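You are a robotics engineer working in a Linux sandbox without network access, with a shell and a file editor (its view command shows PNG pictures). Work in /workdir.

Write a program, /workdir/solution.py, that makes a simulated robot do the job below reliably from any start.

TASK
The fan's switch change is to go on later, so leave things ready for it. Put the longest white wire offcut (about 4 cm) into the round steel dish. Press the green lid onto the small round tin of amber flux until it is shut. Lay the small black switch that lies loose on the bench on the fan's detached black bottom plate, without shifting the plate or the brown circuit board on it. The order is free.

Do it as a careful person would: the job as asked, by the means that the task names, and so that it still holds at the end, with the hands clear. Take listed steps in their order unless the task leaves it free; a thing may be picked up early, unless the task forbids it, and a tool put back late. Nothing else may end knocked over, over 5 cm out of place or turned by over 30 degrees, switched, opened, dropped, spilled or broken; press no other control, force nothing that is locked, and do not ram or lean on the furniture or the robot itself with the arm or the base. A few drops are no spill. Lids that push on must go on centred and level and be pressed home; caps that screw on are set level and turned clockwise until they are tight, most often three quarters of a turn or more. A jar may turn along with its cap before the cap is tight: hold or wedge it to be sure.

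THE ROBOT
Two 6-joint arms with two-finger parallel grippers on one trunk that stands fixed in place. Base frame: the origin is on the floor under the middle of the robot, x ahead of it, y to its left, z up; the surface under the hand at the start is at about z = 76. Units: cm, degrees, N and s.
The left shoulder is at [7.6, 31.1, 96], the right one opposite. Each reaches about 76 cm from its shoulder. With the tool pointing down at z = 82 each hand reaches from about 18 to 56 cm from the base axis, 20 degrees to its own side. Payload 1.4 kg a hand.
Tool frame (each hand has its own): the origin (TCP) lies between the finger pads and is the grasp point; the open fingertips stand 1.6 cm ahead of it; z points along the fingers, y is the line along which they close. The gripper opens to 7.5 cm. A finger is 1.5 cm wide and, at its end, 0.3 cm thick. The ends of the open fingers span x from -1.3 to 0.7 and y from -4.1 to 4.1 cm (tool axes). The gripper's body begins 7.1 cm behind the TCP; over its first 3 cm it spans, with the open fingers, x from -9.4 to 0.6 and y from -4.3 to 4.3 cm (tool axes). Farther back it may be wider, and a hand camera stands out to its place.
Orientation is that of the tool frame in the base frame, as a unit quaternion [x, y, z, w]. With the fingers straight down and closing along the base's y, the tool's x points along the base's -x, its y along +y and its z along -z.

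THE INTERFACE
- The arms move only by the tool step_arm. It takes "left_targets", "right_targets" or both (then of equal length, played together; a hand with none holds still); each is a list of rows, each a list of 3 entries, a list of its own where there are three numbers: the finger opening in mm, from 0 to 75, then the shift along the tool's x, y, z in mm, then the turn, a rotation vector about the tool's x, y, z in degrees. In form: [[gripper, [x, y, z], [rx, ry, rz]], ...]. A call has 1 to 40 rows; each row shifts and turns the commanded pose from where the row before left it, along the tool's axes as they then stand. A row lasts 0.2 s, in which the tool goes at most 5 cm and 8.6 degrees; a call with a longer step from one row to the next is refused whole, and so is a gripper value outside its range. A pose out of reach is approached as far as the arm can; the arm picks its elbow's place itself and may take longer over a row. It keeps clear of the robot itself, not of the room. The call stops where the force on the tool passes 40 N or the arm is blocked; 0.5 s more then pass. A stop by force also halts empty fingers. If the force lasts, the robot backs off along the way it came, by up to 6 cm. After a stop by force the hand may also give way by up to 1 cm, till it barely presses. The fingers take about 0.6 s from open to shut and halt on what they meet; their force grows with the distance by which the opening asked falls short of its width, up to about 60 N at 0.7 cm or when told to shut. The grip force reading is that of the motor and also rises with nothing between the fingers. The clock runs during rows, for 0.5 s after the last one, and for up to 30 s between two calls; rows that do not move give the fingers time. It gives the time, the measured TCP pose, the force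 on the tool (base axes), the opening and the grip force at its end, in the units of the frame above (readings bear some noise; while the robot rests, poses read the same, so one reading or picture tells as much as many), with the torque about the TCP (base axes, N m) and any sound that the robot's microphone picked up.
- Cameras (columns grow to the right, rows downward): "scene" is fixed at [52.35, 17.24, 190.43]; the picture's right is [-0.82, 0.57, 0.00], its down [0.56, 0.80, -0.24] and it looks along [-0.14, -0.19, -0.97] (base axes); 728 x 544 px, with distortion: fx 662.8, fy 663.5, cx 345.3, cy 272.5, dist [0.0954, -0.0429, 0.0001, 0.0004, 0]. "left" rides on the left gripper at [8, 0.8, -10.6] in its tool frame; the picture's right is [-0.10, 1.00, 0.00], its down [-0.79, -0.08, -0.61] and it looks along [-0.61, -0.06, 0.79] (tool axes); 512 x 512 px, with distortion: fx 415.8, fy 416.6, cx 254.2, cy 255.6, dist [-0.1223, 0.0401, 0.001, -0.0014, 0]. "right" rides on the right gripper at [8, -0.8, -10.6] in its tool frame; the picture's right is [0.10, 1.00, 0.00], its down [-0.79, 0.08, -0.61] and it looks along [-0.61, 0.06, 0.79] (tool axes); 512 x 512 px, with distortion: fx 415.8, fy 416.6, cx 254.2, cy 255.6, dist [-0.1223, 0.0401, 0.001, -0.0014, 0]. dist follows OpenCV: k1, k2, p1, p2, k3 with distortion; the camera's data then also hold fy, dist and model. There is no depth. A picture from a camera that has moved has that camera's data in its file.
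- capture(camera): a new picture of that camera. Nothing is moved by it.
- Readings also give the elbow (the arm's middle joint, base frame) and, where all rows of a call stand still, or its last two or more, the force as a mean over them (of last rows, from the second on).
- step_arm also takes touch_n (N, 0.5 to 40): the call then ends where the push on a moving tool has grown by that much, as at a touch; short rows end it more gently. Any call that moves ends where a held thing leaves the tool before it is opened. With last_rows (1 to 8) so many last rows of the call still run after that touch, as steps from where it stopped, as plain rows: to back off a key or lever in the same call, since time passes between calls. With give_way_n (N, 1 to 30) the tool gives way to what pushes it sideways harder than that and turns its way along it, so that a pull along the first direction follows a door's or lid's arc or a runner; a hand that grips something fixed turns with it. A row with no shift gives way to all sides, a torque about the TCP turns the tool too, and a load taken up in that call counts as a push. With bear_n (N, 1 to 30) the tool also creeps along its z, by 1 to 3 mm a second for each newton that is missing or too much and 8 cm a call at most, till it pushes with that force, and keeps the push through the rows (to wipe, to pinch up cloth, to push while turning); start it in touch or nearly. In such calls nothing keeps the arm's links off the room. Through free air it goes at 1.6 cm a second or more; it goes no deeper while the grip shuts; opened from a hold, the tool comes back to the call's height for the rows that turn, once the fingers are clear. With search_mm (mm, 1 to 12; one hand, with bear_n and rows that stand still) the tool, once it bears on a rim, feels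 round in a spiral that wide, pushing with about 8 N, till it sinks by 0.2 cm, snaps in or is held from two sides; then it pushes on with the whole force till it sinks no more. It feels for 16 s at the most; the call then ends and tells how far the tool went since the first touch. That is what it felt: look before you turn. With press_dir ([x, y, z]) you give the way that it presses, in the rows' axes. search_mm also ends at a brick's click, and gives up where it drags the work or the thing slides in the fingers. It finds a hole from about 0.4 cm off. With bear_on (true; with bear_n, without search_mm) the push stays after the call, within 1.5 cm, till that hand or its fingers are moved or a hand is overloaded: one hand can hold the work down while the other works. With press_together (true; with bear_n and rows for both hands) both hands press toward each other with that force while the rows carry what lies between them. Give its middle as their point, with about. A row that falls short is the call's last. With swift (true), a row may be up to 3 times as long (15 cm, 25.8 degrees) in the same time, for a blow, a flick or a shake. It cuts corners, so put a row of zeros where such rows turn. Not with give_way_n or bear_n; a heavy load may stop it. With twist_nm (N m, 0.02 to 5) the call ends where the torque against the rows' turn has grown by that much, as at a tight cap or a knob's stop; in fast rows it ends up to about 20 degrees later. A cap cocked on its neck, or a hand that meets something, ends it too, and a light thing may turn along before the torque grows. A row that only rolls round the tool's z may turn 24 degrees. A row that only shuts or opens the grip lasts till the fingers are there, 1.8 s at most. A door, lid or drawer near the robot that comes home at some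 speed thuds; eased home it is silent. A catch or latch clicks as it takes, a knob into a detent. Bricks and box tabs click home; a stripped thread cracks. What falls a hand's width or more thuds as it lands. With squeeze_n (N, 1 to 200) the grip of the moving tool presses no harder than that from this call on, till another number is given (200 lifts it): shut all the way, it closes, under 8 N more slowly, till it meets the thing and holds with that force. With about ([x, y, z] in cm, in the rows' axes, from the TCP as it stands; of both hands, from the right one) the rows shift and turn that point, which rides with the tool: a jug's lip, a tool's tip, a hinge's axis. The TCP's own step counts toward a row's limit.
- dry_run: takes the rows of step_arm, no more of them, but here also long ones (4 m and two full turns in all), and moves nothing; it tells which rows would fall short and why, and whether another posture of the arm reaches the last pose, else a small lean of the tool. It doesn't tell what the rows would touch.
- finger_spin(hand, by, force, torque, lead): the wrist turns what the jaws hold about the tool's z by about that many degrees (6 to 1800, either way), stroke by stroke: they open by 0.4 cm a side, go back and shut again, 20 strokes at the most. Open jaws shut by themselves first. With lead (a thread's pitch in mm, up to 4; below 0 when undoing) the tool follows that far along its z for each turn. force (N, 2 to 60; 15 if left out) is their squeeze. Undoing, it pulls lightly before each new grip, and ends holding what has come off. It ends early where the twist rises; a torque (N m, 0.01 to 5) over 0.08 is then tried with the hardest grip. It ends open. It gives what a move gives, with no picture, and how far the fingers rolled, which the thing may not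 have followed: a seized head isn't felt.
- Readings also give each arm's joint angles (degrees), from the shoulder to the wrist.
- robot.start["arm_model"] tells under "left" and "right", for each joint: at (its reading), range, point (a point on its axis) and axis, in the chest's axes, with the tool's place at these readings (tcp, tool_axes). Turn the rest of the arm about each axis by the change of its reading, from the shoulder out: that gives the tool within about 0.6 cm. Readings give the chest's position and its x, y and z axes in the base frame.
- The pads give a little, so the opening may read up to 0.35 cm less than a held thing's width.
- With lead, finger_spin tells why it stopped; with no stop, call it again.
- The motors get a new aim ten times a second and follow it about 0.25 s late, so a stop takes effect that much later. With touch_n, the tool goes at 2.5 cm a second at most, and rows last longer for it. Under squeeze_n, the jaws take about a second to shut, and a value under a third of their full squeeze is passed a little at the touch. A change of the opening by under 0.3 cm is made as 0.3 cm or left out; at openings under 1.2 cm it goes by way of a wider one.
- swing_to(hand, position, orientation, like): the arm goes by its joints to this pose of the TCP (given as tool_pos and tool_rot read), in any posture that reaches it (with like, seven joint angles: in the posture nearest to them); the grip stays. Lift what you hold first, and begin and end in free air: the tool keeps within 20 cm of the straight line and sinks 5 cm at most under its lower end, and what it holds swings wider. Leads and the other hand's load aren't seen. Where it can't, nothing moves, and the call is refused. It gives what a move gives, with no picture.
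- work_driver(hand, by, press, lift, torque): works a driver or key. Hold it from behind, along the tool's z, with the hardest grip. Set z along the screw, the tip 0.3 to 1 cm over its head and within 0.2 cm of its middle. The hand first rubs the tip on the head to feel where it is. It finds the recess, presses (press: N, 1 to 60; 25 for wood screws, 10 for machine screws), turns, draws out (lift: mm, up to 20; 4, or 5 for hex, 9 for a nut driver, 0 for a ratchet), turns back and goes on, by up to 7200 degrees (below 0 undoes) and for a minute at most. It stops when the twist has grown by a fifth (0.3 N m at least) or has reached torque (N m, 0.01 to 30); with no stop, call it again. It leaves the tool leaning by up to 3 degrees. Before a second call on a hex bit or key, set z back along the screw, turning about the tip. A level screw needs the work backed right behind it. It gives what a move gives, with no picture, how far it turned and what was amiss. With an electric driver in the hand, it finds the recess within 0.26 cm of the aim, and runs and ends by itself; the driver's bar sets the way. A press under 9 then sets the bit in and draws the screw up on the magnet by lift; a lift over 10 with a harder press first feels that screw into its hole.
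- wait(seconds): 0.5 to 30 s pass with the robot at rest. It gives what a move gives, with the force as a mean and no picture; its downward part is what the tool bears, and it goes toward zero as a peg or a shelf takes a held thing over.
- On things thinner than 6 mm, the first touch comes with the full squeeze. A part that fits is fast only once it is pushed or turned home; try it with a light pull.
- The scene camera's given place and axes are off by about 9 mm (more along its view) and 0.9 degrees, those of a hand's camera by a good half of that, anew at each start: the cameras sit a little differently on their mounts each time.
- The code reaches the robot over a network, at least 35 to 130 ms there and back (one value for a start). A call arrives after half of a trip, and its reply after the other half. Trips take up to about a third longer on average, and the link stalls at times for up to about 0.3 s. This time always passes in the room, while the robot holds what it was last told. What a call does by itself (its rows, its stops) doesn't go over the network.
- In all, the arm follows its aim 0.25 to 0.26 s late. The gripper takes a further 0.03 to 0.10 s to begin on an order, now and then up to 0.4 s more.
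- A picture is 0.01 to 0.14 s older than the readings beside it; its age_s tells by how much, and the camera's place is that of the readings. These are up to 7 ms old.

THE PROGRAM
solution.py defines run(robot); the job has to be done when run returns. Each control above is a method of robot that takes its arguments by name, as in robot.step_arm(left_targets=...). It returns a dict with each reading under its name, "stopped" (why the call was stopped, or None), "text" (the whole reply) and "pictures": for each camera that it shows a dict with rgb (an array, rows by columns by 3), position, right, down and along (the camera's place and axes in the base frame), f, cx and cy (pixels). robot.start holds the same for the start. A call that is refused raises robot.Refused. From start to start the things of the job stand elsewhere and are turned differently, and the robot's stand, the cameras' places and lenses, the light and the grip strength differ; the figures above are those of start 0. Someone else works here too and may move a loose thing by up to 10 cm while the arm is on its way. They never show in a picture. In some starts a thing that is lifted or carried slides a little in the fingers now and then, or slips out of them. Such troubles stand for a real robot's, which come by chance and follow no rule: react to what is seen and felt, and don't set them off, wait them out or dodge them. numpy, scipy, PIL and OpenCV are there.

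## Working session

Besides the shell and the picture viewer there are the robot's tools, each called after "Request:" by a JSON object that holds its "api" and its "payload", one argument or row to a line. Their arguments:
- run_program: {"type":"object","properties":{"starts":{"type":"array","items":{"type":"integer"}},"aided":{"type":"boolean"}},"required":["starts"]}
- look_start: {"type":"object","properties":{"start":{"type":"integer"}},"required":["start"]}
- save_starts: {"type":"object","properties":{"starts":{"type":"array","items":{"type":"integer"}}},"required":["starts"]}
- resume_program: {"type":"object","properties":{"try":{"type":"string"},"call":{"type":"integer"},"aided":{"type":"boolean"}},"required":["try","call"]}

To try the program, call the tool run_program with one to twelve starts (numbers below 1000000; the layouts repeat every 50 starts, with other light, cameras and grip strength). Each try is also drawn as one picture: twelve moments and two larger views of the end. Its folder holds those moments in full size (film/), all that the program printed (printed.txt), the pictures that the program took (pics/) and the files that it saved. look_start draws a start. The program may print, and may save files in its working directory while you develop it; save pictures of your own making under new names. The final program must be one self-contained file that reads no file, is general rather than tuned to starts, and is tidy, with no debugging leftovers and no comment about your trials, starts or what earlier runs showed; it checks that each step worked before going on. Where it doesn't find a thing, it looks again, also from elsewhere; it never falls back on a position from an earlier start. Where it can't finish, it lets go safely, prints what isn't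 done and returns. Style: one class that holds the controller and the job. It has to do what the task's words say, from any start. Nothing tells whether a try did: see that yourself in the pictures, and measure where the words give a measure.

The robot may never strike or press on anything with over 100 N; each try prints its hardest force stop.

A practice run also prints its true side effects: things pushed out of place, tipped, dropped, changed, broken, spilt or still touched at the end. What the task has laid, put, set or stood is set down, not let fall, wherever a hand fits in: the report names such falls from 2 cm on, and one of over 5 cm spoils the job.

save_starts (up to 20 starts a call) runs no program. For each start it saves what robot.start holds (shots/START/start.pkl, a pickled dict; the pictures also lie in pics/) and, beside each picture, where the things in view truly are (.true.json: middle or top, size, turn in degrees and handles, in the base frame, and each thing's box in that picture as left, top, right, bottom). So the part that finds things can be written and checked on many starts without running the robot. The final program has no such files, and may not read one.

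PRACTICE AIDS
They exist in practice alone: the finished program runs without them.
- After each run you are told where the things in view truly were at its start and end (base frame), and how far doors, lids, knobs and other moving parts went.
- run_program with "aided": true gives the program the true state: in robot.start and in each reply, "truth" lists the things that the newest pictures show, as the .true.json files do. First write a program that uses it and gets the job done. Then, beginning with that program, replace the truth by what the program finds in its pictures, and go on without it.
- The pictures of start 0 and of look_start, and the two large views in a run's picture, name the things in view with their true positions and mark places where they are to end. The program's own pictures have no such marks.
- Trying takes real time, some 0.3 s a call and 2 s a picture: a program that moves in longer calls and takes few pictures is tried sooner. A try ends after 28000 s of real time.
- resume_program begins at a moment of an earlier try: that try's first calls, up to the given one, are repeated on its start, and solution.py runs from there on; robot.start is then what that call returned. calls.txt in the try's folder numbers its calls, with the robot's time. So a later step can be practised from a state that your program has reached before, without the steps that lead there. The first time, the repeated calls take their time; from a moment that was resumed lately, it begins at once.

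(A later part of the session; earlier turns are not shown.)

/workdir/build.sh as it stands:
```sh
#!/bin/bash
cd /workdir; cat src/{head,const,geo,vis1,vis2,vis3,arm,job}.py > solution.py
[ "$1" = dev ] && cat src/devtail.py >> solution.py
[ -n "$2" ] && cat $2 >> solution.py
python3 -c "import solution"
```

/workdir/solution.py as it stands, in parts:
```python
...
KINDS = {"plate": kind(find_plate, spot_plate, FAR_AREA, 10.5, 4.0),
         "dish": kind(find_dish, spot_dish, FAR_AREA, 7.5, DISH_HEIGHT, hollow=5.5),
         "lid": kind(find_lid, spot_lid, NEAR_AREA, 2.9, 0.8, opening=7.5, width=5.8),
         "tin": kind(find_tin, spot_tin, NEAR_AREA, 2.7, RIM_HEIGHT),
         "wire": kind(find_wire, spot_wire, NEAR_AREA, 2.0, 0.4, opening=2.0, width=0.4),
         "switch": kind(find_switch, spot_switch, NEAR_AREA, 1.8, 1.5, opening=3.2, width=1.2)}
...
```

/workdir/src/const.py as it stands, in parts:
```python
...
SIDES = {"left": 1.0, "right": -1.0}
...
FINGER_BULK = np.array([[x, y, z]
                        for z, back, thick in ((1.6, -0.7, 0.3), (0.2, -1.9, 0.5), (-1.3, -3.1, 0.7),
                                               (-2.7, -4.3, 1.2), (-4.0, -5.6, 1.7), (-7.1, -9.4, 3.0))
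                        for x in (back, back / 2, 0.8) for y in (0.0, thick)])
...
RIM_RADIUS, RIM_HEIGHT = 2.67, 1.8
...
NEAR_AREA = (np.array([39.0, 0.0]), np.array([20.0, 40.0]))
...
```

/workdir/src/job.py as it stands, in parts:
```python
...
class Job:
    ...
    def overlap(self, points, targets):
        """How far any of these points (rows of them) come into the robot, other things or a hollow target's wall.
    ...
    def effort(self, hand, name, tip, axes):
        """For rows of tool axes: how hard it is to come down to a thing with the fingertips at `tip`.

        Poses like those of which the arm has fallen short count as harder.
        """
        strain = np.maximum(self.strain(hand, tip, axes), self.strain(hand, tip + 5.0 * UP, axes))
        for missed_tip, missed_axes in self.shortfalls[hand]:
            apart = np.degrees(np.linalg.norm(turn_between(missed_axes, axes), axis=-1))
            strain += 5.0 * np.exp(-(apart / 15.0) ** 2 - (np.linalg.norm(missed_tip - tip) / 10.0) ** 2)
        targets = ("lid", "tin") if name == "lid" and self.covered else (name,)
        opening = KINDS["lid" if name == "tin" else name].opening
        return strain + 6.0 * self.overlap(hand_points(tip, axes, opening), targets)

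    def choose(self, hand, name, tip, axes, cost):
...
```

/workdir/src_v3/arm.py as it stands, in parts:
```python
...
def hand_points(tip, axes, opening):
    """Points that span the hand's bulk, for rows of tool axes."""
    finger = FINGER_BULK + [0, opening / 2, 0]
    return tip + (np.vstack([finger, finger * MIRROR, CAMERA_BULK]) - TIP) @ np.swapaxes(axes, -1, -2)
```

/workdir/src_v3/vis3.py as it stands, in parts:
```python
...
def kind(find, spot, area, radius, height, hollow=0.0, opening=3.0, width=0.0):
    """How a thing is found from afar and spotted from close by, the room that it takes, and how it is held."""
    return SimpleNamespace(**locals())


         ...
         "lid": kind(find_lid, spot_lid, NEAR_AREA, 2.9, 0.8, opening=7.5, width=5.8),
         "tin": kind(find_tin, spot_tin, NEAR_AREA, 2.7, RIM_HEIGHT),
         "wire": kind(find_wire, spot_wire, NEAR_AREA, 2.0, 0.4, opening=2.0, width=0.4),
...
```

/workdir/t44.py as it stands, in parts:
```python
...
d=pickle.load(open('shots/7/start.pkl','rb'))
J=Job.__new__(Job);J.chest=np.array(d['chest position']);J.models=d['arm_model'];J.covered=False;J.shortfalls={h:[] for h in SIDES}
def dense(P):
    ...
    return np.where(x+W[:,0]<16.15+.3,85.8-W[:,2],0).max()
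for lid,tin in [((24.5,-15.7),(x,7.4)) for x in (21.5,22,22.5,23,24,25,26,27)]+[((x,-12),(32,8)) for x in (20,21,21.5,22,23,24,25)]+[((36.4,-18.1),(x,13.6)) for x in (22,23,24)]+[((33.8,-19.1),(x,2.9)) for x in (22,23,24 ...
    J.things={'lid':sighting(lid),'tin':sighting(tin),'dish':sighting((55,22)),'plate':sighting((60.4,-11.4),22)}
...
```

```bash
cd /workdir && python3 - <<'EOF'
def sub(f,a,b):
    s=open(f).read(); assert s.count(a)==1,(f,a,s.count(a)); open(f,'w').write(s.replace(a,b))
sub('src/const.py','''((1.6, -0.7, 0.3), (0.2, -1.9, 0.5), (-1.3, -3.1, 0.7),
                                               (-2.7, -4.3, 1.2), (-4.0, -5.6, 1.7), (-7.1, -9.4, 3.0))''','''((1.6, -0.7, 0.3), (0.2, -1.9, 0.5), (-1.3, -3.1, 0.7), (-2.7, -4.3, 1.2),
                                               (-4.0, -5.6, 1.7), (-5.0, -6.9, 2.2), (-6.0, -8.1, 2.6),
                                               (-7.1, -9.4, 2.8))''')
sub('t44.py',"J.covered=False;","J.covered=False;J.misses={n:[] for n in KINDS};")
EOF
./build.sh && awk 'length>120' solution.py; python3 t44.py
```

```text
(24.5, -15.7) (21.5, 7.4)  | l c 11.0 lid< -98,10> z   0 tin< -86,10> z  80    0 | r c 10.0 lid<  53, 0> z   0 tin<  82,-0> z  80    0
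(24.5, -15.7) (22, 7.4)  | l c  8.1 lid< -98,10> z   0 tin< -85,10> z  79    0 | r c  7.0 lid<  53, 0> z   0 tin<  82,-0> z  78    0
(24.5, -15.7) (22.5, 7.4)  | l c  5.2 lid< -98, 5> z   0 tin< -84, 5> z   0    0 | r c  4.0 lid<  53, 0> z   0 tin<  81,-0> z   0    0
(24.5, -15.7) (23, 7.4)  | l c  2.2 lid< -83, 5> z   0 tin< -68, 5> z   0    0 | r c  0.9 lid<  53, 0> z   0 tin<  81,-0> z   0    0
(24.5, -15.7) (24, 7.4)  | l c  0.5 lid< -83,10> z   0 tin< -66,10> z   0    0 | r c  0.4 lid<  53, 0> z   0 tin<  79,-0> z   0    0
(24.5, -15.7) (25, 7.4)  | l c  0.4 lid< -83,10> z   0 tin< -65,10> z   0    0 | r c  0.4 lid<  53, 0> z   0 tin<  78,-0> z   0    0
(24.5, -15.7) (26, 7.4)  | l c  0.4 lid< -68,10> z   0 tin< -48,10> z   0    0 | r c  0.4 lid<  53, 0> z   0 tin<  77,-0> z   0    0
(24.5, -15.7) (27, 7.4)  | l c  0.3 lid< -68,10> z   0 tin< -47,10> z   0    0 | r c  0.4 lid<  53, 0> z   0 tin<  76,-0> z   0    0
(20, -12) (32, 8)  | l c 14.6 lid< -42,-0> z  84 tin< -10,-0> z   0    0 | r c 15.5 lid<  37, 0> z  82 tin<  41,-0> z   0    0
(21, -12) (32, 8)  | l c 10.5 lid<-175,25> z  75 tin<-145,25> z   0    0 | r c 15.3 lid<  35, 0> z  74 tin<  41,-0> z   0    0
(21.5, -12) (32, 8)  | l c  6.7 lid<-160,30> z  76 tin<-130,30> z   0    0 | r c 12.1 lid<  64, 0> z  81 tin<  71,-0> z   0    0
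(22, -12) (32, 8)  | l c  4.8 lid<-159,30> z  74 tin<-130,30> z   0    0 | r c  7.3 lid<  63, 0> z  80 tin<  71,-0> z   0    0
(23, -12) (32, 8)  | l c  0.0 lid< -68,-0> z   0 tin< -40,-0> z   0    0 | r c  0.7 lid<  62, 0> z   0 tin<  71,-0> z   0    0
(24, -12) (32, 8)  | l c  0.1 lid< -67, 5> z   0 tin< -40, 5> z   0    0 | r c  0.5 lid<  60, 5> z   0 tin<  71, 5> z   0    0
(25, -12) (32, 8)  | l c  0.1 lid< -66, 5> z   0 tin< -40, 5> z   0    0 | r c  0.4 lid<  58, 5> z   0 tin<  71, 5> z   0    0
(36.4, -18.1) (22, 13.6)  | l c 12.8 lid<-103,30> z   0 tin< -91,30> z  79    0 | r c  6.5 lid<  21, 0> z   0 tin<  70,-0> z  77    0
(36.4, -18.1) (23, 13.6)  | l c  7.1 lid<-103,30> z   0 tin< -89,30> z   0    0 | r c  1.1 lid<  21, 5> z   0 tin<  69, 5> z   0    0
(36.4, -18.1) (24, 13.6)  | l c  5.6 lid< -88,25> z   0 tin< -72,25> z   0    0 | r c  0.1 lid<  21, 5> z   0 tin<  68, 5> z   0    0
(33.8, -19.1) (22, 2.9)  | l c  9.6 lid< -90,25> z   0 tin< -89,25> z  79    0 | r c  4.4 lid<  21, 0> z   0 tin<  64,-0> z  74   74
(33.8, -19.1) (23, 2.9)  | l c  4.2 lid< -90,25> z   0 tin< -88,25> z   0    0 | r c  0.0 lid<  21, 0> z   0 tin<  63,-0> z   0    0
(33.8, -19.1) (24, 2.9)  | l c  2.9 lid< -90,25> z   0 tin< -86,25> z   0    0 | r c  0.0 lid<  21, 0> z   0 tin<  61,-0> z   0    0
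(37, 6) (22, 24)  | l c  6.8 lid< -83,-0> z   0 tin< -66,-0> z  74   74 | r c  9.2 lid<  64,25> z   0 tin<  88,25> z  79    0
(37, 6) (24, 24)  | l c  1.5 lid< -83,-0> z   0 tin< -63,-0> z   0    0 | r c  2.4 lid<  64,25> z   0 tin<  87,25> z   0    0
switch 21.5  | c 5.5 <   0, -8> z 73 | c 5.5 <  30, -8> z 73 | c 3.4 <  71,  8> z  0 | c 0.1 <  90,  8> z  0 | c 2.0 < 123, 22> z 74 | c 1.3 < 150, 30> z 74
switch 23  | c 5.5 <   0, -8> z 72 | c 5.5 <  30, -8> z 73 | c 0.8 <  60,  0> z  0 | c 0.0 <  90,  8> z  0 | c 0.7 < 120, 22> z  0 | c 1.6 < 150, 30> z  0
switch 25  | c 2.8 <   0, -8> z  0 | c 2.4 <  40,  0> z  0 | c 0.0 <  60,  8> z  0 | c 0.0 <  90,  8> z  0 | c 0.0 < 120, 15> z  0 | c 0.0 < 150, 15> z  0
wire 21.5  | c 1.0 <   0,-15> z 72 | c 1.2 <  30,-15> z 72 | c 2.3 <  60,-15> z  0 | c 0.3 < -90,  0> z  0 | c 0.9 < -72,  0> z  0 | c 1.0 < -30,-15> z 72
wire 23  | c 1.0 <   0,-15> z  0 | c 1.1 <  30,-15> z  0 | c 1.0 <  60,  0> z  0 | c 0.2 < -90,  0> z  0 | c 0.2 < -60,  0> z  0 | c 1.0 < -30,-15> z  0
wire 25  | c 0.4 <   0, -8> z  0 | c 0.5 <  30, -8> z  0 | c 0.3 <-120,  0> z  0 | c 0.1 < -90,  0> z  0 | c 0.1 < -60,  0> z  0 | c 0.4 < -30, -8> z  0
```

```bash
cd /workdir && python3 - <<'EOF'
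def sub(f,a,b):
    s=open(f).read(); assert s.count(a)==1,(f,a,s.count(a)); open(f,'w').write(s.replace(a,b))
sub('src/job.py','''        opening = KINDS["lid" if name == "tin" else name].opening
        return strain + 6.0 * self.overlap(hand_points(tip, axes, opening), targets)
''','''        return strain + 6.0 * self.overlap(hand_points(tip, axes, KINDS[name].opening), targets)
''')
sub('src/vis3.py','kind(find_tin, spot_tin, NEAR_AREA, 2.7, RIM_HEIGHT)','kind(find_tin, spot_tin, NEAR_AREA, 2.7, RIM_HEIGHT, opening=6.0)')
sub('t44.py',"(21.5,22,22.5,23,24,25,26,27)","(20,20.5,21,21.5,22,22.5,23,24,25,26,27)")
sub('t31.py',"J.covered=False","J.covered=False;J.shortfalls={h:[] for h in SIDES}")
EOF
./build.sh dev && python3 t44.py | head -26
```

```text
(24.5, -15.7) (20, 7.4)  | l c 15.0 lid< -98,10> z   0 tin< -88,10> z  85    0 | r c 14.5 lid<  53, 0> z   0 tin<  84,-0> z  84    0
(24.5, -15.7) (20.5, 7.4)  | l c 12.2 lid< -98,10> z   0 tin< -87,10> z  83    0 | r c 11.5 lid<  53, 0> z   0 tin<  84,-0> z  83    0
(24.5, -15.7) (21, 7.4)  | l c  9.4 lid< -98,10> z   0 tin< -86,10> z  82    0 | r c  8.5 lid<  53, 0> z   0 tin<  83,-0> z  81    0
(24.5, -15.7) (21.5, 7.4)  | l c  6.5 lid< -98,10> z   0 tin< -86,10> z  80    0 | r c  5.5 lid<  53, 0> z   0 tin<  82,-0> z  80    0
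(24.5, -15.7) (22, 7.4)  | l c  3.6 lid< -98,10> z   0 tin< -85,10> z  79    0 | r c  2.5 lid<  53, 0> z   0 tin<  82,-0> z  78    0
(24.5, -15.7) (22.5, 7.4)  | l c  0.8 lid< -98,10> z   0 tin< -84,10> z   0    0 | r c  0.4 lid<  53, 0> z   0 tin<  81,-0> z   0    0
(24.5, -15.7) (23, 7.4)  | l c  0.5 lid< -83,10> z   0 tin< -68,10> z   0    0 | r c  0.4 lid<  53, 0> z   0 tin<  81,-0> z   0    0
(24.5, -15.7) (24, 7.4)  | l c  0.5 lid< -83,10> z   0 tin< -66,10> z   0    0 | r c  0.4 lid<  53, 0> z   0 tin<  79,-0> z   0    0
(24.5, -15.7) (25, 7.4)  | l c  0.4 lid< -83,10> z   0 tin< -65,10> z   0    0 | r c  0.4 lid<  53, 0> z   0 tin<  78,-0> z   0    0
(24.5, -15.7) (26, 7.4)  | l c  0.4 lid< -68,10> z   0 tin< -48,10> z   0    0 | r c  0.4 lid<  53, 0> z   0 tin<  77,-0> z   0    0
(24.5, -15.7) (27, 7.4)  | l c  0.3 lid< -68,10> z   0 tin< -47,10> z   0    0 | r c  0.4 lid<  53, 0> z   0 tin<  76,-0> z   0    0
(20, -12) (32, 8)  | l c 14.6 lid< -42,-0> z  84 tin< -10,-0> z   0    0 | r c 15.5 lid<  37, 0> z  82 tin<  41,-0> z   0    0
(21, -12) (32, 8)  | l c 10.5 lid<-175,25> z  75 tin<-145,25> z   0    0 | r c 15.3 lid<  35, 0> z  74 tin<  41,-0> z   0    0
(21.5, -12) (32, 8)  | l c  6.7 lid<-160,30> z  76 tin<-130,30> z   0    0 | r c 12.1 lid<  64, 0> z  81 tin<  71,-0> z   0    0
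(22, -12) (32, 8)  | l c  4.8 lid<-159,30> z  74 tin<-130,30> z   0    0 | r c  7.3 lid<  63, 0> z  80 tin<  71,-0> z   0    0
(23, -12) (32, 8)  | l c  0.0 lid< -68,-0> z   0 tin< -40,-0> z   0    0 | r c  0.7 lid<  62, 0> z   0 tin<  71,-0> z   0    0
(24, -12) (32, 8)  | l c  0.1 lid< -67, 5> z   0 tin< -40, 5> z   0    0 | r c  0.5 lid<  60, 5> z   0 tin<  71, 5> z   0    0
(25, -12) (32, 8)  | l c  0.1 lid< -66, 5> z   0 tin< -40, 5> z   0    0 | r c  0.4 lid<  58, 5> z   0 tin<  71, 5> z   0    0
(36.4, -18.1) (22, 13.6)  | l c  8.6 lid<-103,30> z   0 tin< -91,30> z  79    0 | r c  2.3 lid<  21, 0> z   0 tin<  70,-0> z  77    0
(36.4, -18.1) (23, 13.6)  | l c  6.3 lid<-103,30> z   0 tin< -89,30> z   0    0 | r c  0.1 lid<  21, 5> z   0 tin<  69, 5> z   0    0
(36.4, -18.1) (24, 13.6)  | l c  5.1 lid< -88,25> z   0 tin< -72,25> z   0    0 | r c  0.1 lid<  21, 5> z   0 tin<  68, 5> z   0    0
(33.8, -19.1) (22, 2.9)  | l c  5.1 lid< -90,25> z   0 tin< -89,25> z  79    0 | r c  2.1 lid<  36, 0> z   0 tin<  79,-0> z  78    0
(33.8, -19.1) (23, 2.9)  | l c  3.0 lid< -90,25> z   0 tin< -88,25> z   0    0 | r c  0.0 lid<  21, 0> z   0 tin<  63,-0> z   0    0
(33.8, -19.1) (24, 2.9)  | l c  2.7 lid< -75,25> z   0 tin< -71,25> z   0    0 | r c  0.0 lid<  21, 0> z   0 tin<  61,-0> z   0    0
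(37, 6) (22, 24)  | l c  3.9 lid< -83,-0> z   0 tin< -66,-0> z  74   74 | r c  4.8 lid<  64,25> z   0 tin<  88,25> z  79    0
(37, 6) (24, 24)  | l c  1.5 lid< -83,-0> z   0 tin< -63,-0> z   0    0 | r c  2.3 lid<  49,25> z   0 tin<  72,25> z   0    0
```

Request:
{"api": "run_program", "payload": {
  "starts": [107,157,62,112,70,120,50,66,73,68]
}}

```text
start 107: the program ran to its end; ended at 356 s after 254 calls; force stops 0; side effects: none; picture: runs/023_start107/film.png
truly, at the start (base frame, cm): white wire offcut middle [35.5, 17.1, 76.2], turned -73.0 degrees; screw dish middle [55.0, 22.0, 78.1], turned -90.0 degrees; flux tin lid middle [25.5, -12.8, 76.4], turned 66.0 degrees; flux tin middle [22.8, 9.6, 76.9], turned -167.0 degrees; new power switch middle [43.4, -24.7, 76.7], turned -101.0 degrees; fan bottom plate middle [60.4, -11.4, 78.7], turned -68.0 degrees; new power switch button middle [43.1, -26.3, 76.4], slid to -0.0 (shut 0.0, open 0.3); torch slider middle [23.1, -35.5, 79.2], slid to 0.0 (shut 0.0, open 0.7); yellow torch middle [24.9, -35.5, 77.5], turned -90.0 degrees; red meter lead middle [50.3, 40.4, 76.3]; worn power switch button middle [58.1, -22.8, 80.7], slid to -0.0 (shut 0.0, open 0.3); worn power switch middle [58.9, -21.4, 80.5], turned -118.0 degrees; red battery connector middle [61.1, -12.2, 80.7], turned -68.0 degrees; fan speed slider middle [60.5, -21.9, 81.2], slid to 0.0 (shut 0.0, open 0.5); red battery wire middle [62.3, -11.0, 81.5]; black battery wire middle [61.1, -8.9, 79.6]
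truly, at the end (base frame, cm): white wire offcut middle [54.3, 22.6, 77.6], turned -9.0 degrees; screw dish middle [55.0, 22.0, 78.1], turned -90.0 degrees; flux tin lid middle [22.7, 3.7, 76.4], turned 91.0 degrees; flux tin middle [22.8, 9.6, 76.9], turned -168.0 degrees; new power switch middle [55.9, -8.1, 80.7], turned -155.0 degrees; fan bottom plate middle [60.4, -11.4, 78.7], turned -68.0 degrees; soldering iron plug middle [25.3, -50.8, 81.0], turned -90.0 degrees; soldering iron switch middle [24.9, -43.5, 80.0], turned to -12.0 degrees (shut -12.0, open 12.0); power strip plug middle [34.3, -50.8, 81.0], turned -90.0 degrees; power strip switch middle [34.0, -43.5, 80.0], turned to 12.0 degrees (shut -12.0, open 12.0); torch charging plug middle [28.8, -35.1, 79.7], turned -90.0 degrees; torch slider middle [23.1, -35.5, 79.2], slid to 0.0 (shut 0.0, open 0.7); yellow torch middle [24.9, -35.5, 77.5], turned -90.0 degrees; power strip cord middle [44.5, -43.5, 79.0]; red meter lead middle [50.3, 40.4, 76.3]; charger lead middle [51.5, -36.1, 77.8]
truly, parts that move: new power switch button slides from 0 (shut) to 3 (open) mm: -0 at the start, -0 to -0 on the way, -0 at the end; torch slider slides from 0 (shut) to 7 (open) mm: 0 at the start, 0 to 0 on the way, 0 at the end; worn power switch button slides from 0 (shut) to 3 (open) mm: -0 at the start, -0 to -0 on the way, -0 at the end; fan speed slider slides from 0 (shut) to 5 (open) mm: 0 at the start, 0 to 0 on the way, 0 at the end; voltmeter dial turns from 0 (shut) to 90 (open) degrees: 0 at the start, 0 to 0 on the way, 0 at the end; soldering iron switch turns from -12 (shut) to 12 (open) degrees: -12 at the start, -12 to -12 on the way, -12 at the end; power strip switch turns from -12 (shut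) to 12 (open) degrees: 12 at the start, 12 to 12 on the way, 12 at the end; night lamp slider slides from 0 (shut) to 5 (open) mm: 0 at the start, 0 to 0 on the way, 0 at the end
Not done: the flux tin is not shut (the hand met something on its way down)
['119:stopped in row 11 (left hand): the held thing', '128:the left arm fell short', '134:the left hand has no safe way to the lid', '148:the right arm fell short', '154:the left hand has no safe way to the lid', '164:the right arm fell short', '170:the left hand has no safe way to the lid', '180:the right arm fell short', '186:the left hand has no safe way to the lid', '204:the hand met something on its way down', '210:the left hand has no safe way to the lid', '228:the hand met something on its way down', '234:the left hand has no safe way to the lid', '252:the hand met something on its way down'] t 356.1 calls 255 real 291

start 157: the program ran to its end; ended at 208 s after 167 calls; force stops 0; side effects: none; picture: runs/023_start157/film.png
truly, at the start (base frame, cm): white wire offcut middle [35.5, 17.1, 76.2], turned -73.0 degrees; screw dish middle [55.0, 22.0, 78.1], turned -90.0 degrees; flux tin lid middle [25.5, -12.8, 76.4], turned 66.0 degrees; flux tin middle [22.8, 9.6, 76.9], turned -167.0 degrees; new power switch middle [43.4, -24.7, 76.7], turned -101.0 degrees; fan bottom plate middle [60.4, -11.4, 78.7], turned -68.0 degrees; new power switch button middle [43.1, -26.3, 76.4], slid to -0.0 (shut 0.0, open 0.3); torch slider middle [23.1, -35.5, 79.2], slid to 0.0 (shut 0.0, open 0.7); yellow torch middle [24.9, -35.5, 77.5], turned -90.0 degrees; worn power switch button middle [58.1, -22.8, 80.7], slid to -0.0 (shut 0.0, open 0.3); power strip switch middle [34.0, -43.5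, 80.0], turned to 12.0 degrees (shut -12.0, open 12.0); soldering iron switch middle [24.9, -43.5, 80.0], turned to -12.0 degrees (shut -12.0, open 12.0); worn power switch middle [58.9, -21.4, 80.5], turned -118.0 degrees; fan speed slider middle [60.5, -21.9, 81.2], slid to 0.0 (shut 0.0, open 0.5); red battery connector middle [61.1, -12.2, 80.7], turned -68.0 degrees; charger lead middle [51.5, -36.1, 77.8]
truly, at the end (base frame, cm): white wire offcut middle [54.6, 22.5, 77.6], turned -9.0 degrees; screw dish middle [55.0, 22.0, 78.1], turned -90.0 degrees; flux tin lid middle [22.8, 9.6, 77.6], turned 78.0 degrees; flux tin middle [22.8, 9.6, 76.9], turned -168.0 degrees; new power switch middle [55.4, -8.3, 80.7], turned 24.0 degrees; fan bottom plate middle [60.4, -11.4, 78.7], turned -68.0 degrees; soldering iron plug middle [25.3, -50.8, 81.0], turned -90.0 degrees; soldering iron switch middle [24.9, -43.5, 80.0], turned to -12.0 degrees (shut -12.0, open 12.0); power strip plug middle [34.3, -50.8, 81.0], turned -90.0 degrees; power strip switch middle [34.0, -43.5, 80.0], turned to 12.0 degrees (shut -12.0, open 12.0); torch charging plug middle [28.8, -35.1, 79.7], turned -90.0 degrees; torch slider middle [23.1, -35.5, 79.2], slid to 0.0 (shut 0.0, open 0.7); yellow torch middle [24.9, -35.5, 77.5], turned -90.0 degrees; power strip cord middle [44.5, -43.5, 79.0]; red meter lead middle [50.3, 40.4, 76.3]; charger lead middle [51.5, -36.1, 77.8]
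truly, parts that move: new power switch button slides from 0 (shut) to 3 (open) mm: -0 at the start, -0 to -0 on the way, -0 at the end; torch slider slides from 0 (shut) to 7 (open) mm: 0 at the start, 0 to 0 on the way, 0 at the end; worn power switch button slides from 0 (shut) to 3 (open) mm: -0 at the start, -0 to -0 on the way, -0 at the end; power strip switch turns from -12 (shut) to 12 (open) degrees: 12 at the start, 12 to 12 on the way, 12 at the end; soldering iron switch turns from -12 (shut) to 12 (open) degrees: -12 at the start, -12 to -12 on the way, -12 at the end; fan speed slider slides from 0 (shut) to 5 (open) mm: 0 at the start, 0 to 0 on the way, 0 at the end; night lamp slider slides from 0 (shut) to 5 (open) mm: 0 at the start, 0 to 0 on the way, 0 at the end
Done.
["54:the switch isn't where it was"] t 207.5 calls 168 real 201

start 62: the program ran to its end; ended at 212 s after 172 calls; force stops 0; side effects: none; picture: runs/023_start62/film.png
truly, at the start (base frame, cm): white wire offcut middle [44.4, 1.7, 76.2], turned -119.0 degrees; screw dish middle [55.0, 22.0, 78.1], turned -90.0 degrees; flux tin lid middle [36.4, -18.1, 76.4], turned 6.0 degrees; flux tin middle [23.6, 13.6, 76.9], turned -114.0 degrees; new power switch middle [40.1, -23.9, 76.7], turned 100.0 degrees; fan bottom plate middle [60.4, -11.4, 78.7], turned -68.0 degrees; new power switch button middle [39.8, -22.3, 76.4], slid to -0.0 (shut 0.0, open 0.3); torch charging plug middle [28.8, -35.1, 79.7], turned -90.0 degrees; torch slider middle [23.1, -35.5, 79.2], slid to 0.0 (shut 0.0, open 0.7); yellow torch middle [24.9, -35.5, 77.5], turned -90.0 degrees; worn power switch button middle [58.1, -22.8, 80.7], slid to -0.0 (shut 0.0, open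 0.3); worn power switch middle [58.9, -21.4, 80.5], turned -118.0 degrees; charger lead middle [51.5, -36.1, 77.8]; power strip cord middle [44.5, -43.5, 79.0]; fan speed slider middle [60.5, -21.9, 81.2], slid to 0.0 (shut 0.0, open 0.5); teal cross screwdriver middle [64.3, 16.2, 77.4], turned 38.0 degrees
truly, at the end (base frame, cm): white wire offcut middle [54.0, 22.0, 77.6], turned -8.0 degrees; screw dish middle [55.0, 22.0, 78.1], turned -90.0 degrees; flux tin lid middle [24.3, 12.7, 77.6], turned 16.0 degrees; flux tin middle [24.3, 12.7, 76.9], turned -114.0 degrees; new power switch middle [54.8, -8.7, 80.6], turned 23.0 degrees; fan bottom plate middle [60.4, -11.4, 78.7], turned -68.0 degrees; soldering iron plug middle [25.3, -50.8, 81.0], turned -90.0 degrees; soldering iron switch middle [24.9, -43.5, 80.0], turned to -12.0 degrees (shut -12.0, open 12.0); power strip plug middle [34.3, -50.8, 81.0], turned -90.0 degrees; power strip switch middle [34.0, -43.5, 80.0], turned to 12.0 degrees (shut -12.0, open 12.0); torch charging plug middle [28.8, -35.1, 79.7], turned -90.0 degrees; torch slider middle [23.1, -35.5, 79.2], slid to 0.0 (shut 0.0, open 0.7); yellow torch middle [24.9, -35.5, 77.5], turned -90.0 degrees; power strip cord middle [44.5, -43.5, 79.0]; red meter lead middle [50.3, 40.4, 76.3]; soldering iron cord middle [36.4, -54.6, 66.2]
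truly, parts that move: new power switch button slides from 0 (shut) to 3 (open) mm: -0 at the start, -0 to -0 on the way, -0 at the end; torch slider slides from 0 (shut) to 7 (open) mm: 0 at the start, 0 to 0 on the way, 0 at the end; worn power switch button slides from 0 (shut) to 3 (open) mm: -0 at the start, -0 to -0 on the way, -0 at the end; fan speed slider slides from 0 (shut) to 5 (open) mm: 0 at the start, 0 to 0 on the way, 0 at the end; soldering iron switch turns from -12 (shut) to 12 (open) degrees: -12 at the start, -12 to -12 on the way, -12 at the end; power strip switch turns from -12 (shut) to 12 (open) degrees: 12 at the start, 12 to 12 on the way, 12 at the end; night lamp slider slides from 0 (shut) to 5 (open) mm: 0 at the start, 0 to 0 on the way, 0 at the end
Done.
["53:the switch isn't where it was"] t 212.3 calls 173 real 204

start 112: the program ran to its end; ended at 206 s after 180 calls; force stops 0; side effects: none; picture: runs/023_start112/film.png
truly, at the start (base frame, cm): white wire offcut middle [44.4, 1.7, 76.2], turned -119.0 degrees; screw dish middle [55.0, 22.0, 78.1], turned -90.0 degrees; flux tin lid middle [36.4, -18.1, 76.4], turned 6.0 degrees; flux tin middle [23.6, 13.6, 76.9], turned -114.0 degrees; new power switch middle [40.1, -23.9, 76.7], turned 100.0 degrees; fan bottom plate middle [60.4, -11.4, 78.7], turned -68.0 degrees; new power switch button middle [39.8, -22.3, 76.4], slid to -0.0 (shut 0.0, open 0.3); torch charging plug middle [28.8, -35.1, 79.7], turned -90.0 degrees; yellow torch middle [24.9, -35.5, 77.5], turned -90.0 degrees; soldering iron switch middle [24.9, -43.5, 80.0], turned to -12.0 degrees (shut -12.0, open 12.0); power strip switch middle [34.0, -43.5, 80.0], turned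 to 12.0 degrees (shut -12.0, open 12.0); worn power switch button middle [58.1, -22.8, 80.7], slid to -0.0 (shut 0.0, open 0.3); worn power switch middle [58.9, -21.4, 80.5], turned -118.0 degrees; charger lead middle [51.5, -36.1, 77.8]; power strip cord middle [44.5, -43.5, 79.0]; fan speed slider middle [60.5, -21.9, 81.2], slid to 0.0 (shut 0.0, open 0.5)
truly, at the end (base frame, cm): white wire offcut middle [54.0, 22.2, 77.6], turned -9.0 degrees; screw dish middle [55.0, 22.0, 78.1], turned -90.0 degrees; flux tin lid middle [23.8, 13.6, 77.6], turned 44.0 degrees; new power switch middle [54.9, -9.0, 80.7], turned 29.0 degrees; fan bottom plate middle [60.4, -11.4, 78.7], turned -68.0 degrees; soldering iron plug middle [25.3, -50.8, 81.0], turned -90.0 degrees; soldering iron switch middle [24.9, -43.5, 80.0], turned to -12.0 degrees (shut -12.0, open 12.0); power strip plug middle [34.3, -50.8, 81.0], turned -90.0 degrees; power strip switch middle [34.0, -43.5, 80.0], turned to 12.0 degrees (shut -12.0, open 12.0); torch charging plug middle [28.8, -35.1, 79.7], turned -90.0 degrees; torch slider middle [23.1, -35.5, 79.2], slid to 0.0 (shut 0.0, open 0.7); yellow torch middle [24.9, -35.5, 77.5], turned -90.0 degrees; power strip cord middle [44.5, -43.5, 79.0]; red meter lead middle [50.3, 40.4, 76.3]; soldering iron cord middle [36.4, -54.6, 66.2]; charger lead middle [51.5, -36.1, 77.8]
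truly, parts that move: new power switch button slides from 0 (shut) to 3 (open) mm: -0 at the start, -0 to -0 on the way, -0 at the end; soldering iron switch turns from -12 (shut) to 12 (open) degrees: -12 at the start, -12 to -12 on the way, -12 at the end; power strip switch turns from -12 (shut) to 12 (open) degrees: 12 at the start, 12 to 12 on the way, 12 at the end; worn power switch button slides from 0 (shut) to 3 (open) mm: -0 at the start, -0 to -0 on the way, -0 at the end; fan speed slider slides from 0 (shut) to 5 (open) mm: 0 at the start, 0 to 0 on the way, 0 at the end; torch slider slides from 0 (shut) to 7 (open) mm: 0 at the start, 0 to 0 on the way, 0 at the end; night lamp slider slides from 0 (shut) to 5 (open) mm: 0 at the start, 0 to 0 on the way, 0 at the end; voltmeter dial turns from 0 (shut) to 90 (open) degrees: 0 at the start, 0 to 0 on the way, 0 at the end
Done.
[] t 206.4 calls 181 real 188

start 70: the program ran to its end; ended at 178 s after 165 calls; force stops 0; side effects: none; picture: runs/023_start70/film.png
truly, at the start (base frame, cm): white wire offcut middle [41.5, 19.3, 76.2], turned 104.0 degrees; screw dish middle [55.0, 22.0, 78.1], turned -90.0 degrees; flux tin lid middle [37.3, 6.5, 76.4], turned -22.0 degrees; flux tin middle [23.0, 9.6, 76.9], turned -78.0 degrees; new power switch middle [28.0, -7.8, 76.7], turned 142.0 degrees; fan bottom plate middle [60.4, -11.4, 78.7], turned -68.0 degrees; new power switch button middle [26.8, -6.8, 76.4], slid to -0.0 (shut 0.0, open 0.3); yellow torch middle [24.9, -35.5, 77.5], turned -90.0 degrees; red meter lead middle [50.3, 40.4, 76.3]; black meter lead middle [52.5, 58.3, 76.3]; red battery connector middle [61.1, -12.2, 80.7], turned -68.0 degrees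; worn power switch button middle [58.1, -22.8, 80.7], slid to -0.0 (shut 0.0, open 0.3); voltmeter dial middle [58.6, 50.0, 79.3], turned to 0.0 degrees (shut 0.0, open 90.0); worn power switch middle [58.9, -21.4, 80.5], turned -118.0 degrees; black battery wire middle [61.1, -8.9, 79.6]; red battery wire middle [62.3, -11.0, 81.5]
truly, at the end (base frame, cm): white wire offcut middle [54.2, 22.4, 77.6], turned 168.0 degrees; screw dish middle [55.0, 22.0, 78.1], turned -90.0 degrees; flux tin lid middle [23.0, 9.6, 77.6], turned -36.0 degrees; flux tin middle [23.0, 9.6, 76.9], turned -78.0 degrees; new power switch middle [55.2, -8.4, 80.7], turned 27.0 degrees; fan bottom plate middle [60.4, -11.4, 78.7], turned -68.0 degrees; soldering iron plug middle [25.3, -50.8, 81.0], turned -90.0 degrees; soldering iron switch middle [24.9, -43.5, 80.0], turned to -12.0 degrees (shut -12.0, open 12.0); power strip plug middle [34.3, -50.8, 81.0], turned -90.0 degrees; power strip switch middle [34.0, -43.5, 80.0], turned to 12.0 degrees (shut -12.0, open 12.0); torch charging plug middle [28.8, -35.1, 79.7], turned -90.0 degrees; torch slider middle [23.1, -35.5, 79.2], slid to 0.0 (shut 0.0, open 0.7); yellow torch middle [24.9, -35.5, 77.5], turned -90.0 degrees; power strip cord middle [44.5, -43.5, 79.0]; red meter lead middle [50.3, 40.4, 76.3]; soldering iron cord middle [36.4, -54.6, 66.2]
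truly, parts that move: new power switch button slides from 0 (shut) to 3 (open) mm: -0 at the start, -0 to -0 on the way, -0 at the end; worn power switch button slides from 0 (shut) to 3 (open) mm: -0 at the start, -0 to -0 on the way, -0 at the end; voltmeter dial turns from 0 (shut) to 90 (open) degrees: 0 at the start, 0 to 0 on the way, 0 at the end; power strip switch turns from -12 (shut) to 12 (open) degrees: 12 at the start, 12 to 12 on the way, 12 at the end; soldering iron switch turns from -12 (shut) to 12 (open) degrees: -12 at the start, -12 to -12 on the way, -12 at the end; torch slider slides from 0 (shut) to 7 (open) mm: 0 at the start, 0 to 0 on the way, 0 at the end; night lamp slider slides from 0 (shut) to 5 (open) mm: 0 at the start, 0 to 0 on the way, 0 at the end
Done.
[] t 177.6 calls 166 real 170

start 120: the program ran to its end; ended at 200 s after 180 calls; force stops 0; side effects: none; picture: runs/023_start120/film.png
truly, at the start (base frame, cm): white wire offcut middle [41.5, 19.3, 76.2], turned 104.0 degrees; screw dish middle [55.0, 22.0, 78.1], turned -90.0 degrees; flux tin lid middle [37.3, 6.5, 76.4], turned -22.0 degrees; flux tin middle [23.0, 9.6, 76.9], turned -78.0 degrees; new power switch middle [28.0, -7.8, 76.7], turned 142.0 degrees; fan bottom plate middle [60.4, -11.4, 78.7], turned -68.0 degrees; new power switch button middle [26.8, -6.8, 76.4], slid to -0.0 (shut 0.0, open 0.3); red meter lead middle [50.3, 40.4, 76.3]; teal cross screwdriver middle [64.3, 16.2, 77.4], turned 38.0 degrees; torch charging plug middle [28.8, -35.1, 79.7], turned -90.0 degrees; torch slider middle [23.1, -35.5, 79.2], slid to 0.0 (shut 0.0, open 0.7); yellow torch middle [24.9, -35.5, 77.5], turned -90.0 degrees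; red meter probe middle [59.9, 42.5, 76.6], turned 180.0 degrees; solder wire middle [64.8, 12.5, 76.7]; red battery connector middle [61.1, -12.2, 80.7], turned -68.0 degrees; black battery wire middle [61.1, -8.9, 79.6]
truly, at the end (base frame, cm): white wire offcut middle [54.5, 22.6, 77.6], turned 169.0 degrees; screw dish middle [55.0, 22.0, 78.1], turned -90.0 degrees; flux tin lid middle [23.0, 9.6, 77.6], turned -35.0 degrees; flux tin middle [23.0, 9.6, 76.9], turned -78.0 degrees; new power switch middle [55.1, -8.6, 80.7], turned 28.0 degrees; fan bottom plate middle [60.4, -11.4, 78.7], turned -68.0 degrees; soldering iron plug middle [25.3, -50.8, 81.0], turned -90.0 degrees; soldering iron switch middle [24.9, -43.5, 80.0], turned to -12.0 degrees (shut -12.0, open 12.0); power strip plug middle [34.3, -50.8, 81.0], turned -90.0 degrees; power strip switch middle [34.0, -43.5, 80.0], turned to 12.0 degrees (shut -12.0, open 12.0); torch charging plug middle [28.8, -35.1, 79.7], turned -90.0 degrees; torch slider middle [23.1, -35.5, 79.2], slid to 0.0 (shut 0.0, open 0.7); yellow torch middle [24.9, -35.5, 77.5], turned -90.0 degrees; power strip cord middle [44.5, -43.5, 79.0]; red meter lead middle [50.3, 40.4, 76.3]; soldering iron cord middle [36.4, -54.6, 66.2]
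truly, parts that move: new power switch button slides from 0 (shut) to 3 (open) mm: -0 at the start, -0 to -0 on the way, -0 at the end; torch slider slides from 0 (shut) to 7 (open) mm: 0 at the start, 0 to 0 on the way, 0 at the end; soldering iron switch turns from -12 (shut) to 12 (open) degrees: -12 at the start, -12 to -12 on the way, -12 at the end; power strip switch turns from -12 (shut) to 12 (open) degrees: 12 at the start, 12 to 12 on the way, 12 at the end; worn power switch button slides from 0 (shut) to 3 (open) mm: -0 at the start, -0 to -0 on the way, -0 at the end; night lamp slider slides from 0 (shut) to 5 (open) mm: 0 at the start, 0 to 0 on the way, 0 at the end
Done.
["12:the wire isn't where the grip was planned for"] t 199.5 calls 181 real 192

start 50: the program ran to its end; ended at 209 s after 181 calls; force stops 0; side effects: none; picture: runs/023_start50/film.png
truly, at the start (base frame, cm): white wire offcut middle [39.1, 17.7, 76.2], turned -113.0 degrees; screw dish middle [55.0, 22.0, 78.1], turned -90.0 degrees; flux tin lid middle [33.8, -19.1, 76.4], turned 85.0 degrees; flux tin middle [24.2, 2.9, 76.9], turned 129.0 degrees; new power switch middle [43.8, -2.9, 76.7], turned 127.0 degrees; fan bottom plate middle [60.4, -11.4, 78.7], turned -68.0 degrees; new power switch button middle [42.8, -1.6, 76.4], slid to -0.0 (shut 0.0, open 0.3); torch charging plug middle [28.8, -35.1, 79.7], turned -90.0 degrees; torch slider middle [23.1, -35.5, 79.2], slid to 0.0 (shut 0.0, open 0.7); yellow torch middle [24.9, -35.5, 77.5], turned -90.0 degrees; teal cross screwdriver middle [64.3, 16.2, 77.4], turned 38.0 degrees; red meter lead middle [50.3, 40.4, 76.3]; solder wire middle [64.8, 12.5, 76.7]; worn power switch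 button middle [58.1, -22.8, 80.7], slid to -0.0 (shut 0.0, open 0.3); red battery connector middle [61.1, -12.2, 80.7], turned -68.0 degrees; worn power switch middle [58.9, -21.4, 80.5], turned -118.0 degrees
truly, at the end (base frame, cm): white wire offcut middle [54.1, 22.0, 77.6], turned 168.0 degrees; screw dish middle [55.0, 22.0, 78.1], turned -90.0 degrees; flux tin lid middle [24.2, 2.9, 77.6], turned 123.0 degrees; new power switch middle [54.8, -9.1, 80.7], turned 31.0 degrees; fan bottom plate middle [60.4, -11.4, 78.7], turned -68.0 degrees; soldering iron plug middle [25.3, -50.8, 81.0], turned -90.0 degrees; soldering iron switch middle [24.9, -43.5, 80.0], turned to -12.0 degrees (shut -12.0, open 12.0); power strip plug middle [34.3, -50.8, 81.0], turned -90.0 degrees; power strip switch middle [34.0, -43.5, 80.0], turned to 12.0 degrees (shut -12.0, open 12.0); torch charging plug middle [28.8, -35.1, 79.7], turned -90.0 degrees; torch slider middle [23.1, -35.5, 79.2], slid to 0.0 (shut 0.0, open 0.7); yellow torch middle [24.9, -35.5, 77.5], turned -90.0 degrees; power strip cord middle [44.5, -43.5, 79.0]; red meter lead middle [50.3, 40.4, 76.3]; charger lead middle [51.5, -36.1, 77.8]; soldering iron cord middle [36.4, -54.6, 66.2]
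truly, parts that move: new power switch button slides from 0 (shut) to 3 (open) mm: -0 at the start, -0 to -0 on the way, -0 at the end; torch slider slides from 0 (shut) to 7 (open) mm: 0 at the start, 0 to 0 on the way, 0 at the end; worn power switch button slides from 0 (shut) to 3 (open) mm: -0 at the start, -0 to -0 on the way, -0 at the end; soldering iron switch turns from -12 (shut) to 12 (open) degrees: -12 at the start, -12 to -12 on the way, -12 at the end; power strip switch turns from -12 (shut) to 12 (open) degrees: 12 at the start, 12 to 12 on the way, 12 at the end; night lamp slider slides from 0 (shut) to 5 (open) mm: 0 at the start, 0 to 0 on the way, 0 at the end
Done.
["10:the wire isn't where it was"] t 209.1 calls 182 real 192

start 66: the program ran to its end; ended at 192 s after 182 calls; force stops 0; side effects: none; picture: runs/023_start66/film.png
truly, at the start (base frame, cm): white wire offcut middle [47.5, 5.9, 76.2], turned -93.0 degrees; screw dish middle [55.0, 22.0, 78.1], turned -90.0 degrees; flux tin lid middle [23.7, -10.3, 76.4], turned 169.0 degrees; flux tin middle [35.2, 1.1, 76.9], turned -19.0 degrees; new power switch middle [44.1, -13.9, 76.7], turned -152.0 degrees; fan bottom plate middle [60.4, -11.4, 78.7], turned -68.0 degrees; new power switch button middle [42.7, -14.7, 76.4], slid to -0.0 (shut 0.0, open 0.3); yellow torch middle [24.9, -35.5, 77.5], turned -90.0 degrees; worn power switch button middle [58.1, -22.8, 80.7], slid to -0.0 (shut 0.0, open 0.3); worn power switch middle [58.9, -21.4, 80.5], turned -118.0 degrees; power strip switch middle [34.0, -43.5, 80.0], turned to 12.0 degrees (shut -12.0, open 12.0); red battery connector middle [61.1, -12.2, 80.7], turned -68.0 degrees; soldering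 iron switch middle [24.9, -43.5, 80.0], turned to -12.0 degrees (shut -12.0, open 12.0); fan speed slider middle [60.5, -21.9, 81.2], slid to 0.0 (shut 0.0, open 0.5); red battery wire middle [62.3, -11.0, 81.5]; black battery wire middle [61.1, -8.9, 79.6]
truly, at the end (base frame, cm): white wire offcut middle [53.9, 22.0, 77.6], turned -7.0 degrees; screw dish middle [55.0, 22.0, 78.1], turned -90.0 degrees; flux tin lid middle [35.2, 1.1, 77.6], turned -167.0 degrees; flux tin middle [35.2, 1.1, 76.9], turned -20.0 degrees; new power switch middle [56.3, -7.7, 80.7], turned -163.0 degrees; fan bottom plate middle [60.4, -11.4, 78.7], turned -68.0 degrees; soldering iron plug middle [25.3, -50.8, 81.0], turned -90.0 degrees; soldering iron switch middle [24.9, -43.5, 80.0], turned to -12.0 degrees (shut -12.0, open 12.0); power strip plug middle [34.3, -50.8, 81.0], turned -90.0 degrees; power strip switch middle [34.0, -43.5, 80.0], turned to 12.0 degrees (shut -12.0, open 12.0); torch charging plug middle [28.8, -35.1, 79.7], turned -90.0 degrees; torch slider middle [23.1, -35.5, 79.2], slid to 0.0 (shut 0.0, open 0.7); yellow torch middle [24.9, -35.5, 77.5], turned -90.0 degrees; power strip cord middle [44.5, -43.5, 79.0]; red meter lead middle [50.3, 40.4, 76.3]; soldering iron cord middle [36.4, -54.6, 66.2]
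truly, parts that move: new power switch button slides from 0 (shut) to 3 (open) mm: -0 at the start, -0 to 0.2 on the way, -0 at the end; worn power switch button slides from 0 (shut) to 3 (open) mm: -0 at the start, -0 to -0 on the way, -0 at the end; power strip switch turns from -12 (shut) to 12 (open) degrees: 12 at the start, 12 to 12 on the way, 12 at the end; soldering iron switch turns from -12 (shut) to 12 (open) degrees: -12 at the start, -12 to -12 on the way, -12 at the end; fan speed slider slides from 0 (shut) to 5 (open) mm: 0 at the start, 0 to 0 on the way, 0 at the end; torch slider slides from 0 (shut) to 7 (open) mm: 0 at the start, 0 to 0 on the way, 0 at the end; night lamp slider slides from 0 (shut) to 5 (open) mm: 0 at the start, 0 to 0 on the way, 0 at the end
Done.
[] t 191.9 calls 183 real 187

start 73: the program ran to its end; ended at 191 s after 163 calls; force stops 0; side effects: none; picture: runs/023_start73/film.png
truly, at the start (base frame, cm): white wire offcut middle [43.8, 7.2, 76.2], turned 90.0 degrees; screw dish middle [55.0, 27.0, 78.1], turned -90.0 degrees; flux tin lid middle [23.6, -9.1, 76.4], turned 58.0 degrees; flux tin middle [29.0, 25.4, 76.9], turned -24.0 degrees; new power switch middle [39.3, -12.0, 76.7], turned -28.0 degrees; fan bottom plate middle [60.4, -6.4, 78.7], turned -68.0 degrees; new power switch button middle [40.7, -12.8, 76.4], slid to -0.0 (shut 0.0, open 0.3); torch slider middle [23.1, -30.5, 79.2], slid to 0.0 (shut 0.0, open 0.7); yellow torch middle [24.9, -30.5, 77.5], turned -90.0 degrees; teal cross screwdriver middle [64.3, 21.2, 77.4], turned 38.0 degrees; red meter lead middle [50.3, 45.4, 76.3]; soldering iron switch middle [24.9, -38.5, 80.0], turned to -12.0 degrees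 (shut -12.0, open 12.0); power strip switch middle [34.0, -38.5, 80.0], turned to 12.0 degrees (shut -12.0, open 12.0); worn power switch button middle [58.1, -17.8, 80.7], slid to -0.0 (shut 0.0, open 0.3); worn power switch middle [58.9, -16.4, 80.5], turned -118.0 degrees; red battery connector middle [61.1, -7.2, 80.7], turned -68.0 degrees
truly, at the end (base frame, cm): white wire offcut middle [54.2, 27.1, 77.6], turned 179.0 degrees; screw dish middle [55.0, 27.0, 78.1], turned -90.0 degrees; flux tin lid middle [29.1, 25.4, 77.6], turned 106.0 degrees; flux tin middle [29.1, 25.4, 76.9], turned -24.0 degrees; new power switch middle [55.5, -3.3, 80.7], turned 26.0 degrees; fan bottom plate middle [60.4, -6.4, 78.7], turned -68.0 degrees; soldering iron plug middle [25.3, -45.8, 81.0], turned -90.0 degrees; power strip plug middle [34.3, -45.8, 81.0], turned -90.0 degrees; soldering iron switch middle [24.9, -38.5, 80.0], turned to -12.0 degrees (shut -12.0, open 12.0); power strip switch middle [34.0, -38.5, 80.0], turned to 12.0 degrees (shut -12.0, open 12.0); torch charging plug middle [28.8, -30.1, 79.7], turned -90.0 degrees; torch slider middle [23.1, -30.5, 79.2], slid to 0.0 (shut 0.0, open 0.7); yellow torch middle [24.9, -30.5, 77.5], turned -90.0 degrees; power strip cord middle [44.5, -38.5, 79.0]; red meter lead middle [50.3, 45.4, 76.3]; soldering iron cord middle [36.4, -49.6, 66.2]
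truly, parts that move: new power switch button slides from 0 (shut) to 3 (open) mm: -0 at the start, -0 to -0 on the way, -0 at the end; torch slider slides from 0 (shut) to 7 (open) mm: 0 at the start, 0 to 0 on the way, 0 at the end; soldering iron switch turns from -12 (shut) to 12 (open) degrees: -12 at the start, -12 to -12 on the way, -12 at the end; power strip switch turns from -12 (shut) to 12 (open) degrees: 12 at the start, 12 to 12 on the way, 12 at the end; worn power switch button slides from 0 (shut) to 3 (open) mm: -0 at the start, -0 to -0 on the way, -0 at the end; fan speed slider slides from 0 (shut) to 5 (open) mm: 0 at the start, 0 to 0 on the way, 0 at the end; night lamp slider slides from 0 (shut) to 5 (open) mm: 0 at the start, 0 to 0 on the way, 0 at the end
Done.
[] t 190.9 calls 164 real 184

start 68: the program ran to its end; ended at 184 s after 173 calls; force stops 0; side effects: none; picture: runs/023_start68/film.png
truly, at the start (base frame, cm): white wire offcut middle [44.0, 12.1, 76.2], turned 154.0 degrees; screw dish middle [55.0, 22.0, 78.1], turned -90.0 degrees; flux tin lid middle [38.8, 2.9, 76.4], turned -7.0 degrees; flux tin middle [25.2, -1.4, 76.9], turned -142.0 degrees; new power switch middle [37.6, -20.8, 76.7], turned 102.0 degrees; fan bottom plate middle [60.4, -11.4, 78.7], turned -68.0 degrees; new power switch button middle [37.3, -19.2, 76.4], slid to -0.0 (shut 0.0, open 0.3); torch charging plug middle [28.8, -35.1, 79.7], turned -90.0 degrees; torch slider middle [23.1, -35.5, 79.2], slid to 0.0 (shut 0.0, open 0.7); yellow torch middle [24.9, -35.5, 77.5], turned -90.0 degrees; red meter lead middle [50.3, 40.4, 76.3]; worn power switch button middle [58.1, -22.8, 80.7], slid to -0.0 (shut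 0.0, open 0.3); worn power switch middle [58.9, -21.4, 80.5], turned -118.0 degrees; red battery connector middle [61.1, -12.2, 80.7], turned -68.0 degrees; red battery wire middle [62.3, -11.0, 81.5]; fan speed slider middle [60.5, -21.9, 81.2], slid to 0.0 (shut 0.0, open 0.5)
truly, at the end (base frame, cm): white wire offcut middle [54.1, 22.4, 77.6], turned 170.0 degrees; screw dish middle [55.0, 22.0, 78.1], turned -90.0 degrees; flux tin lid middle [25.2, -1.4, 77.6], turned -27.0 degrees; flux tin middle [25.2, -1.4, 76.9], turned -142.0 degrees; new power switch middle [55.1, -8.3, 80.7], turned 19.0 degrees; fan bottom plate middle [60.4, -11.4, 78.7], turned -68.0 degrees; soldering iron plug middle [25.3, -50.8, 81.0], turned -90.0 degrees; soldering iron switch middle [24.9, -43.5, 80.0], turned to -12.0 degrees (shut -12.0, open 12.0); power strip plug middle [34.3, -50.8, 81.0], turned -90.0 degrees; power strip switch middle [34.0, -43.5, 80.0], turned to 12.0 degrees (shut -12.0, open 12.0); torch charging plug middle [28.8, -35.1, 79.7], turned -90.0 degrees; torch slider middle [23.1, -35.5, 79.2], slid to 0.0 (shut 0.0, open 0.7); yellow torch middle [24.9, -35.5, 77.5], turned -90.0 degrees; power strip cord middle [44.5, -43.5, 79.0]; red meter lead middle [50.3, 40.4, 76.3]; soldering iron cord middle [36.4, -54.6, 66.2]
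truly, parts that move: new power switch button slides from 0 (shut) to 3 (open) mm: -0 at the start, -0 to -0 on the way, -0 at the end; torch slider slides from 0 (shut) to 7 (open) mm: 0 at the start, 0 to 0 on the way, 0 at the end; worn power switch button slides from 0 (shut) to 3 (open) mm: -0 at the start, -0 to -0 on the way, -0 at the end; fan speed slider slides from 0 (shut) to 5 (open) mm: 0 at the start, 0 to 0 on the way, 0 at the end; soldering iron switch turns from -12 (shut) to 12 (open) degrees: -12 at the start, -12 to -12 on the way, -12 at the end; power strip switch turns from -12 (shut) to 12 (open) degrees: 12 at the start, 12 to 12 on the way, 12 at the end; night lamp slider slides from 0 (shut) to 5 (open) mm: 0 at the start, 0 to 0 on the way, 0 at the end
Done.
[] t 183.5 calls 174 real 179
```

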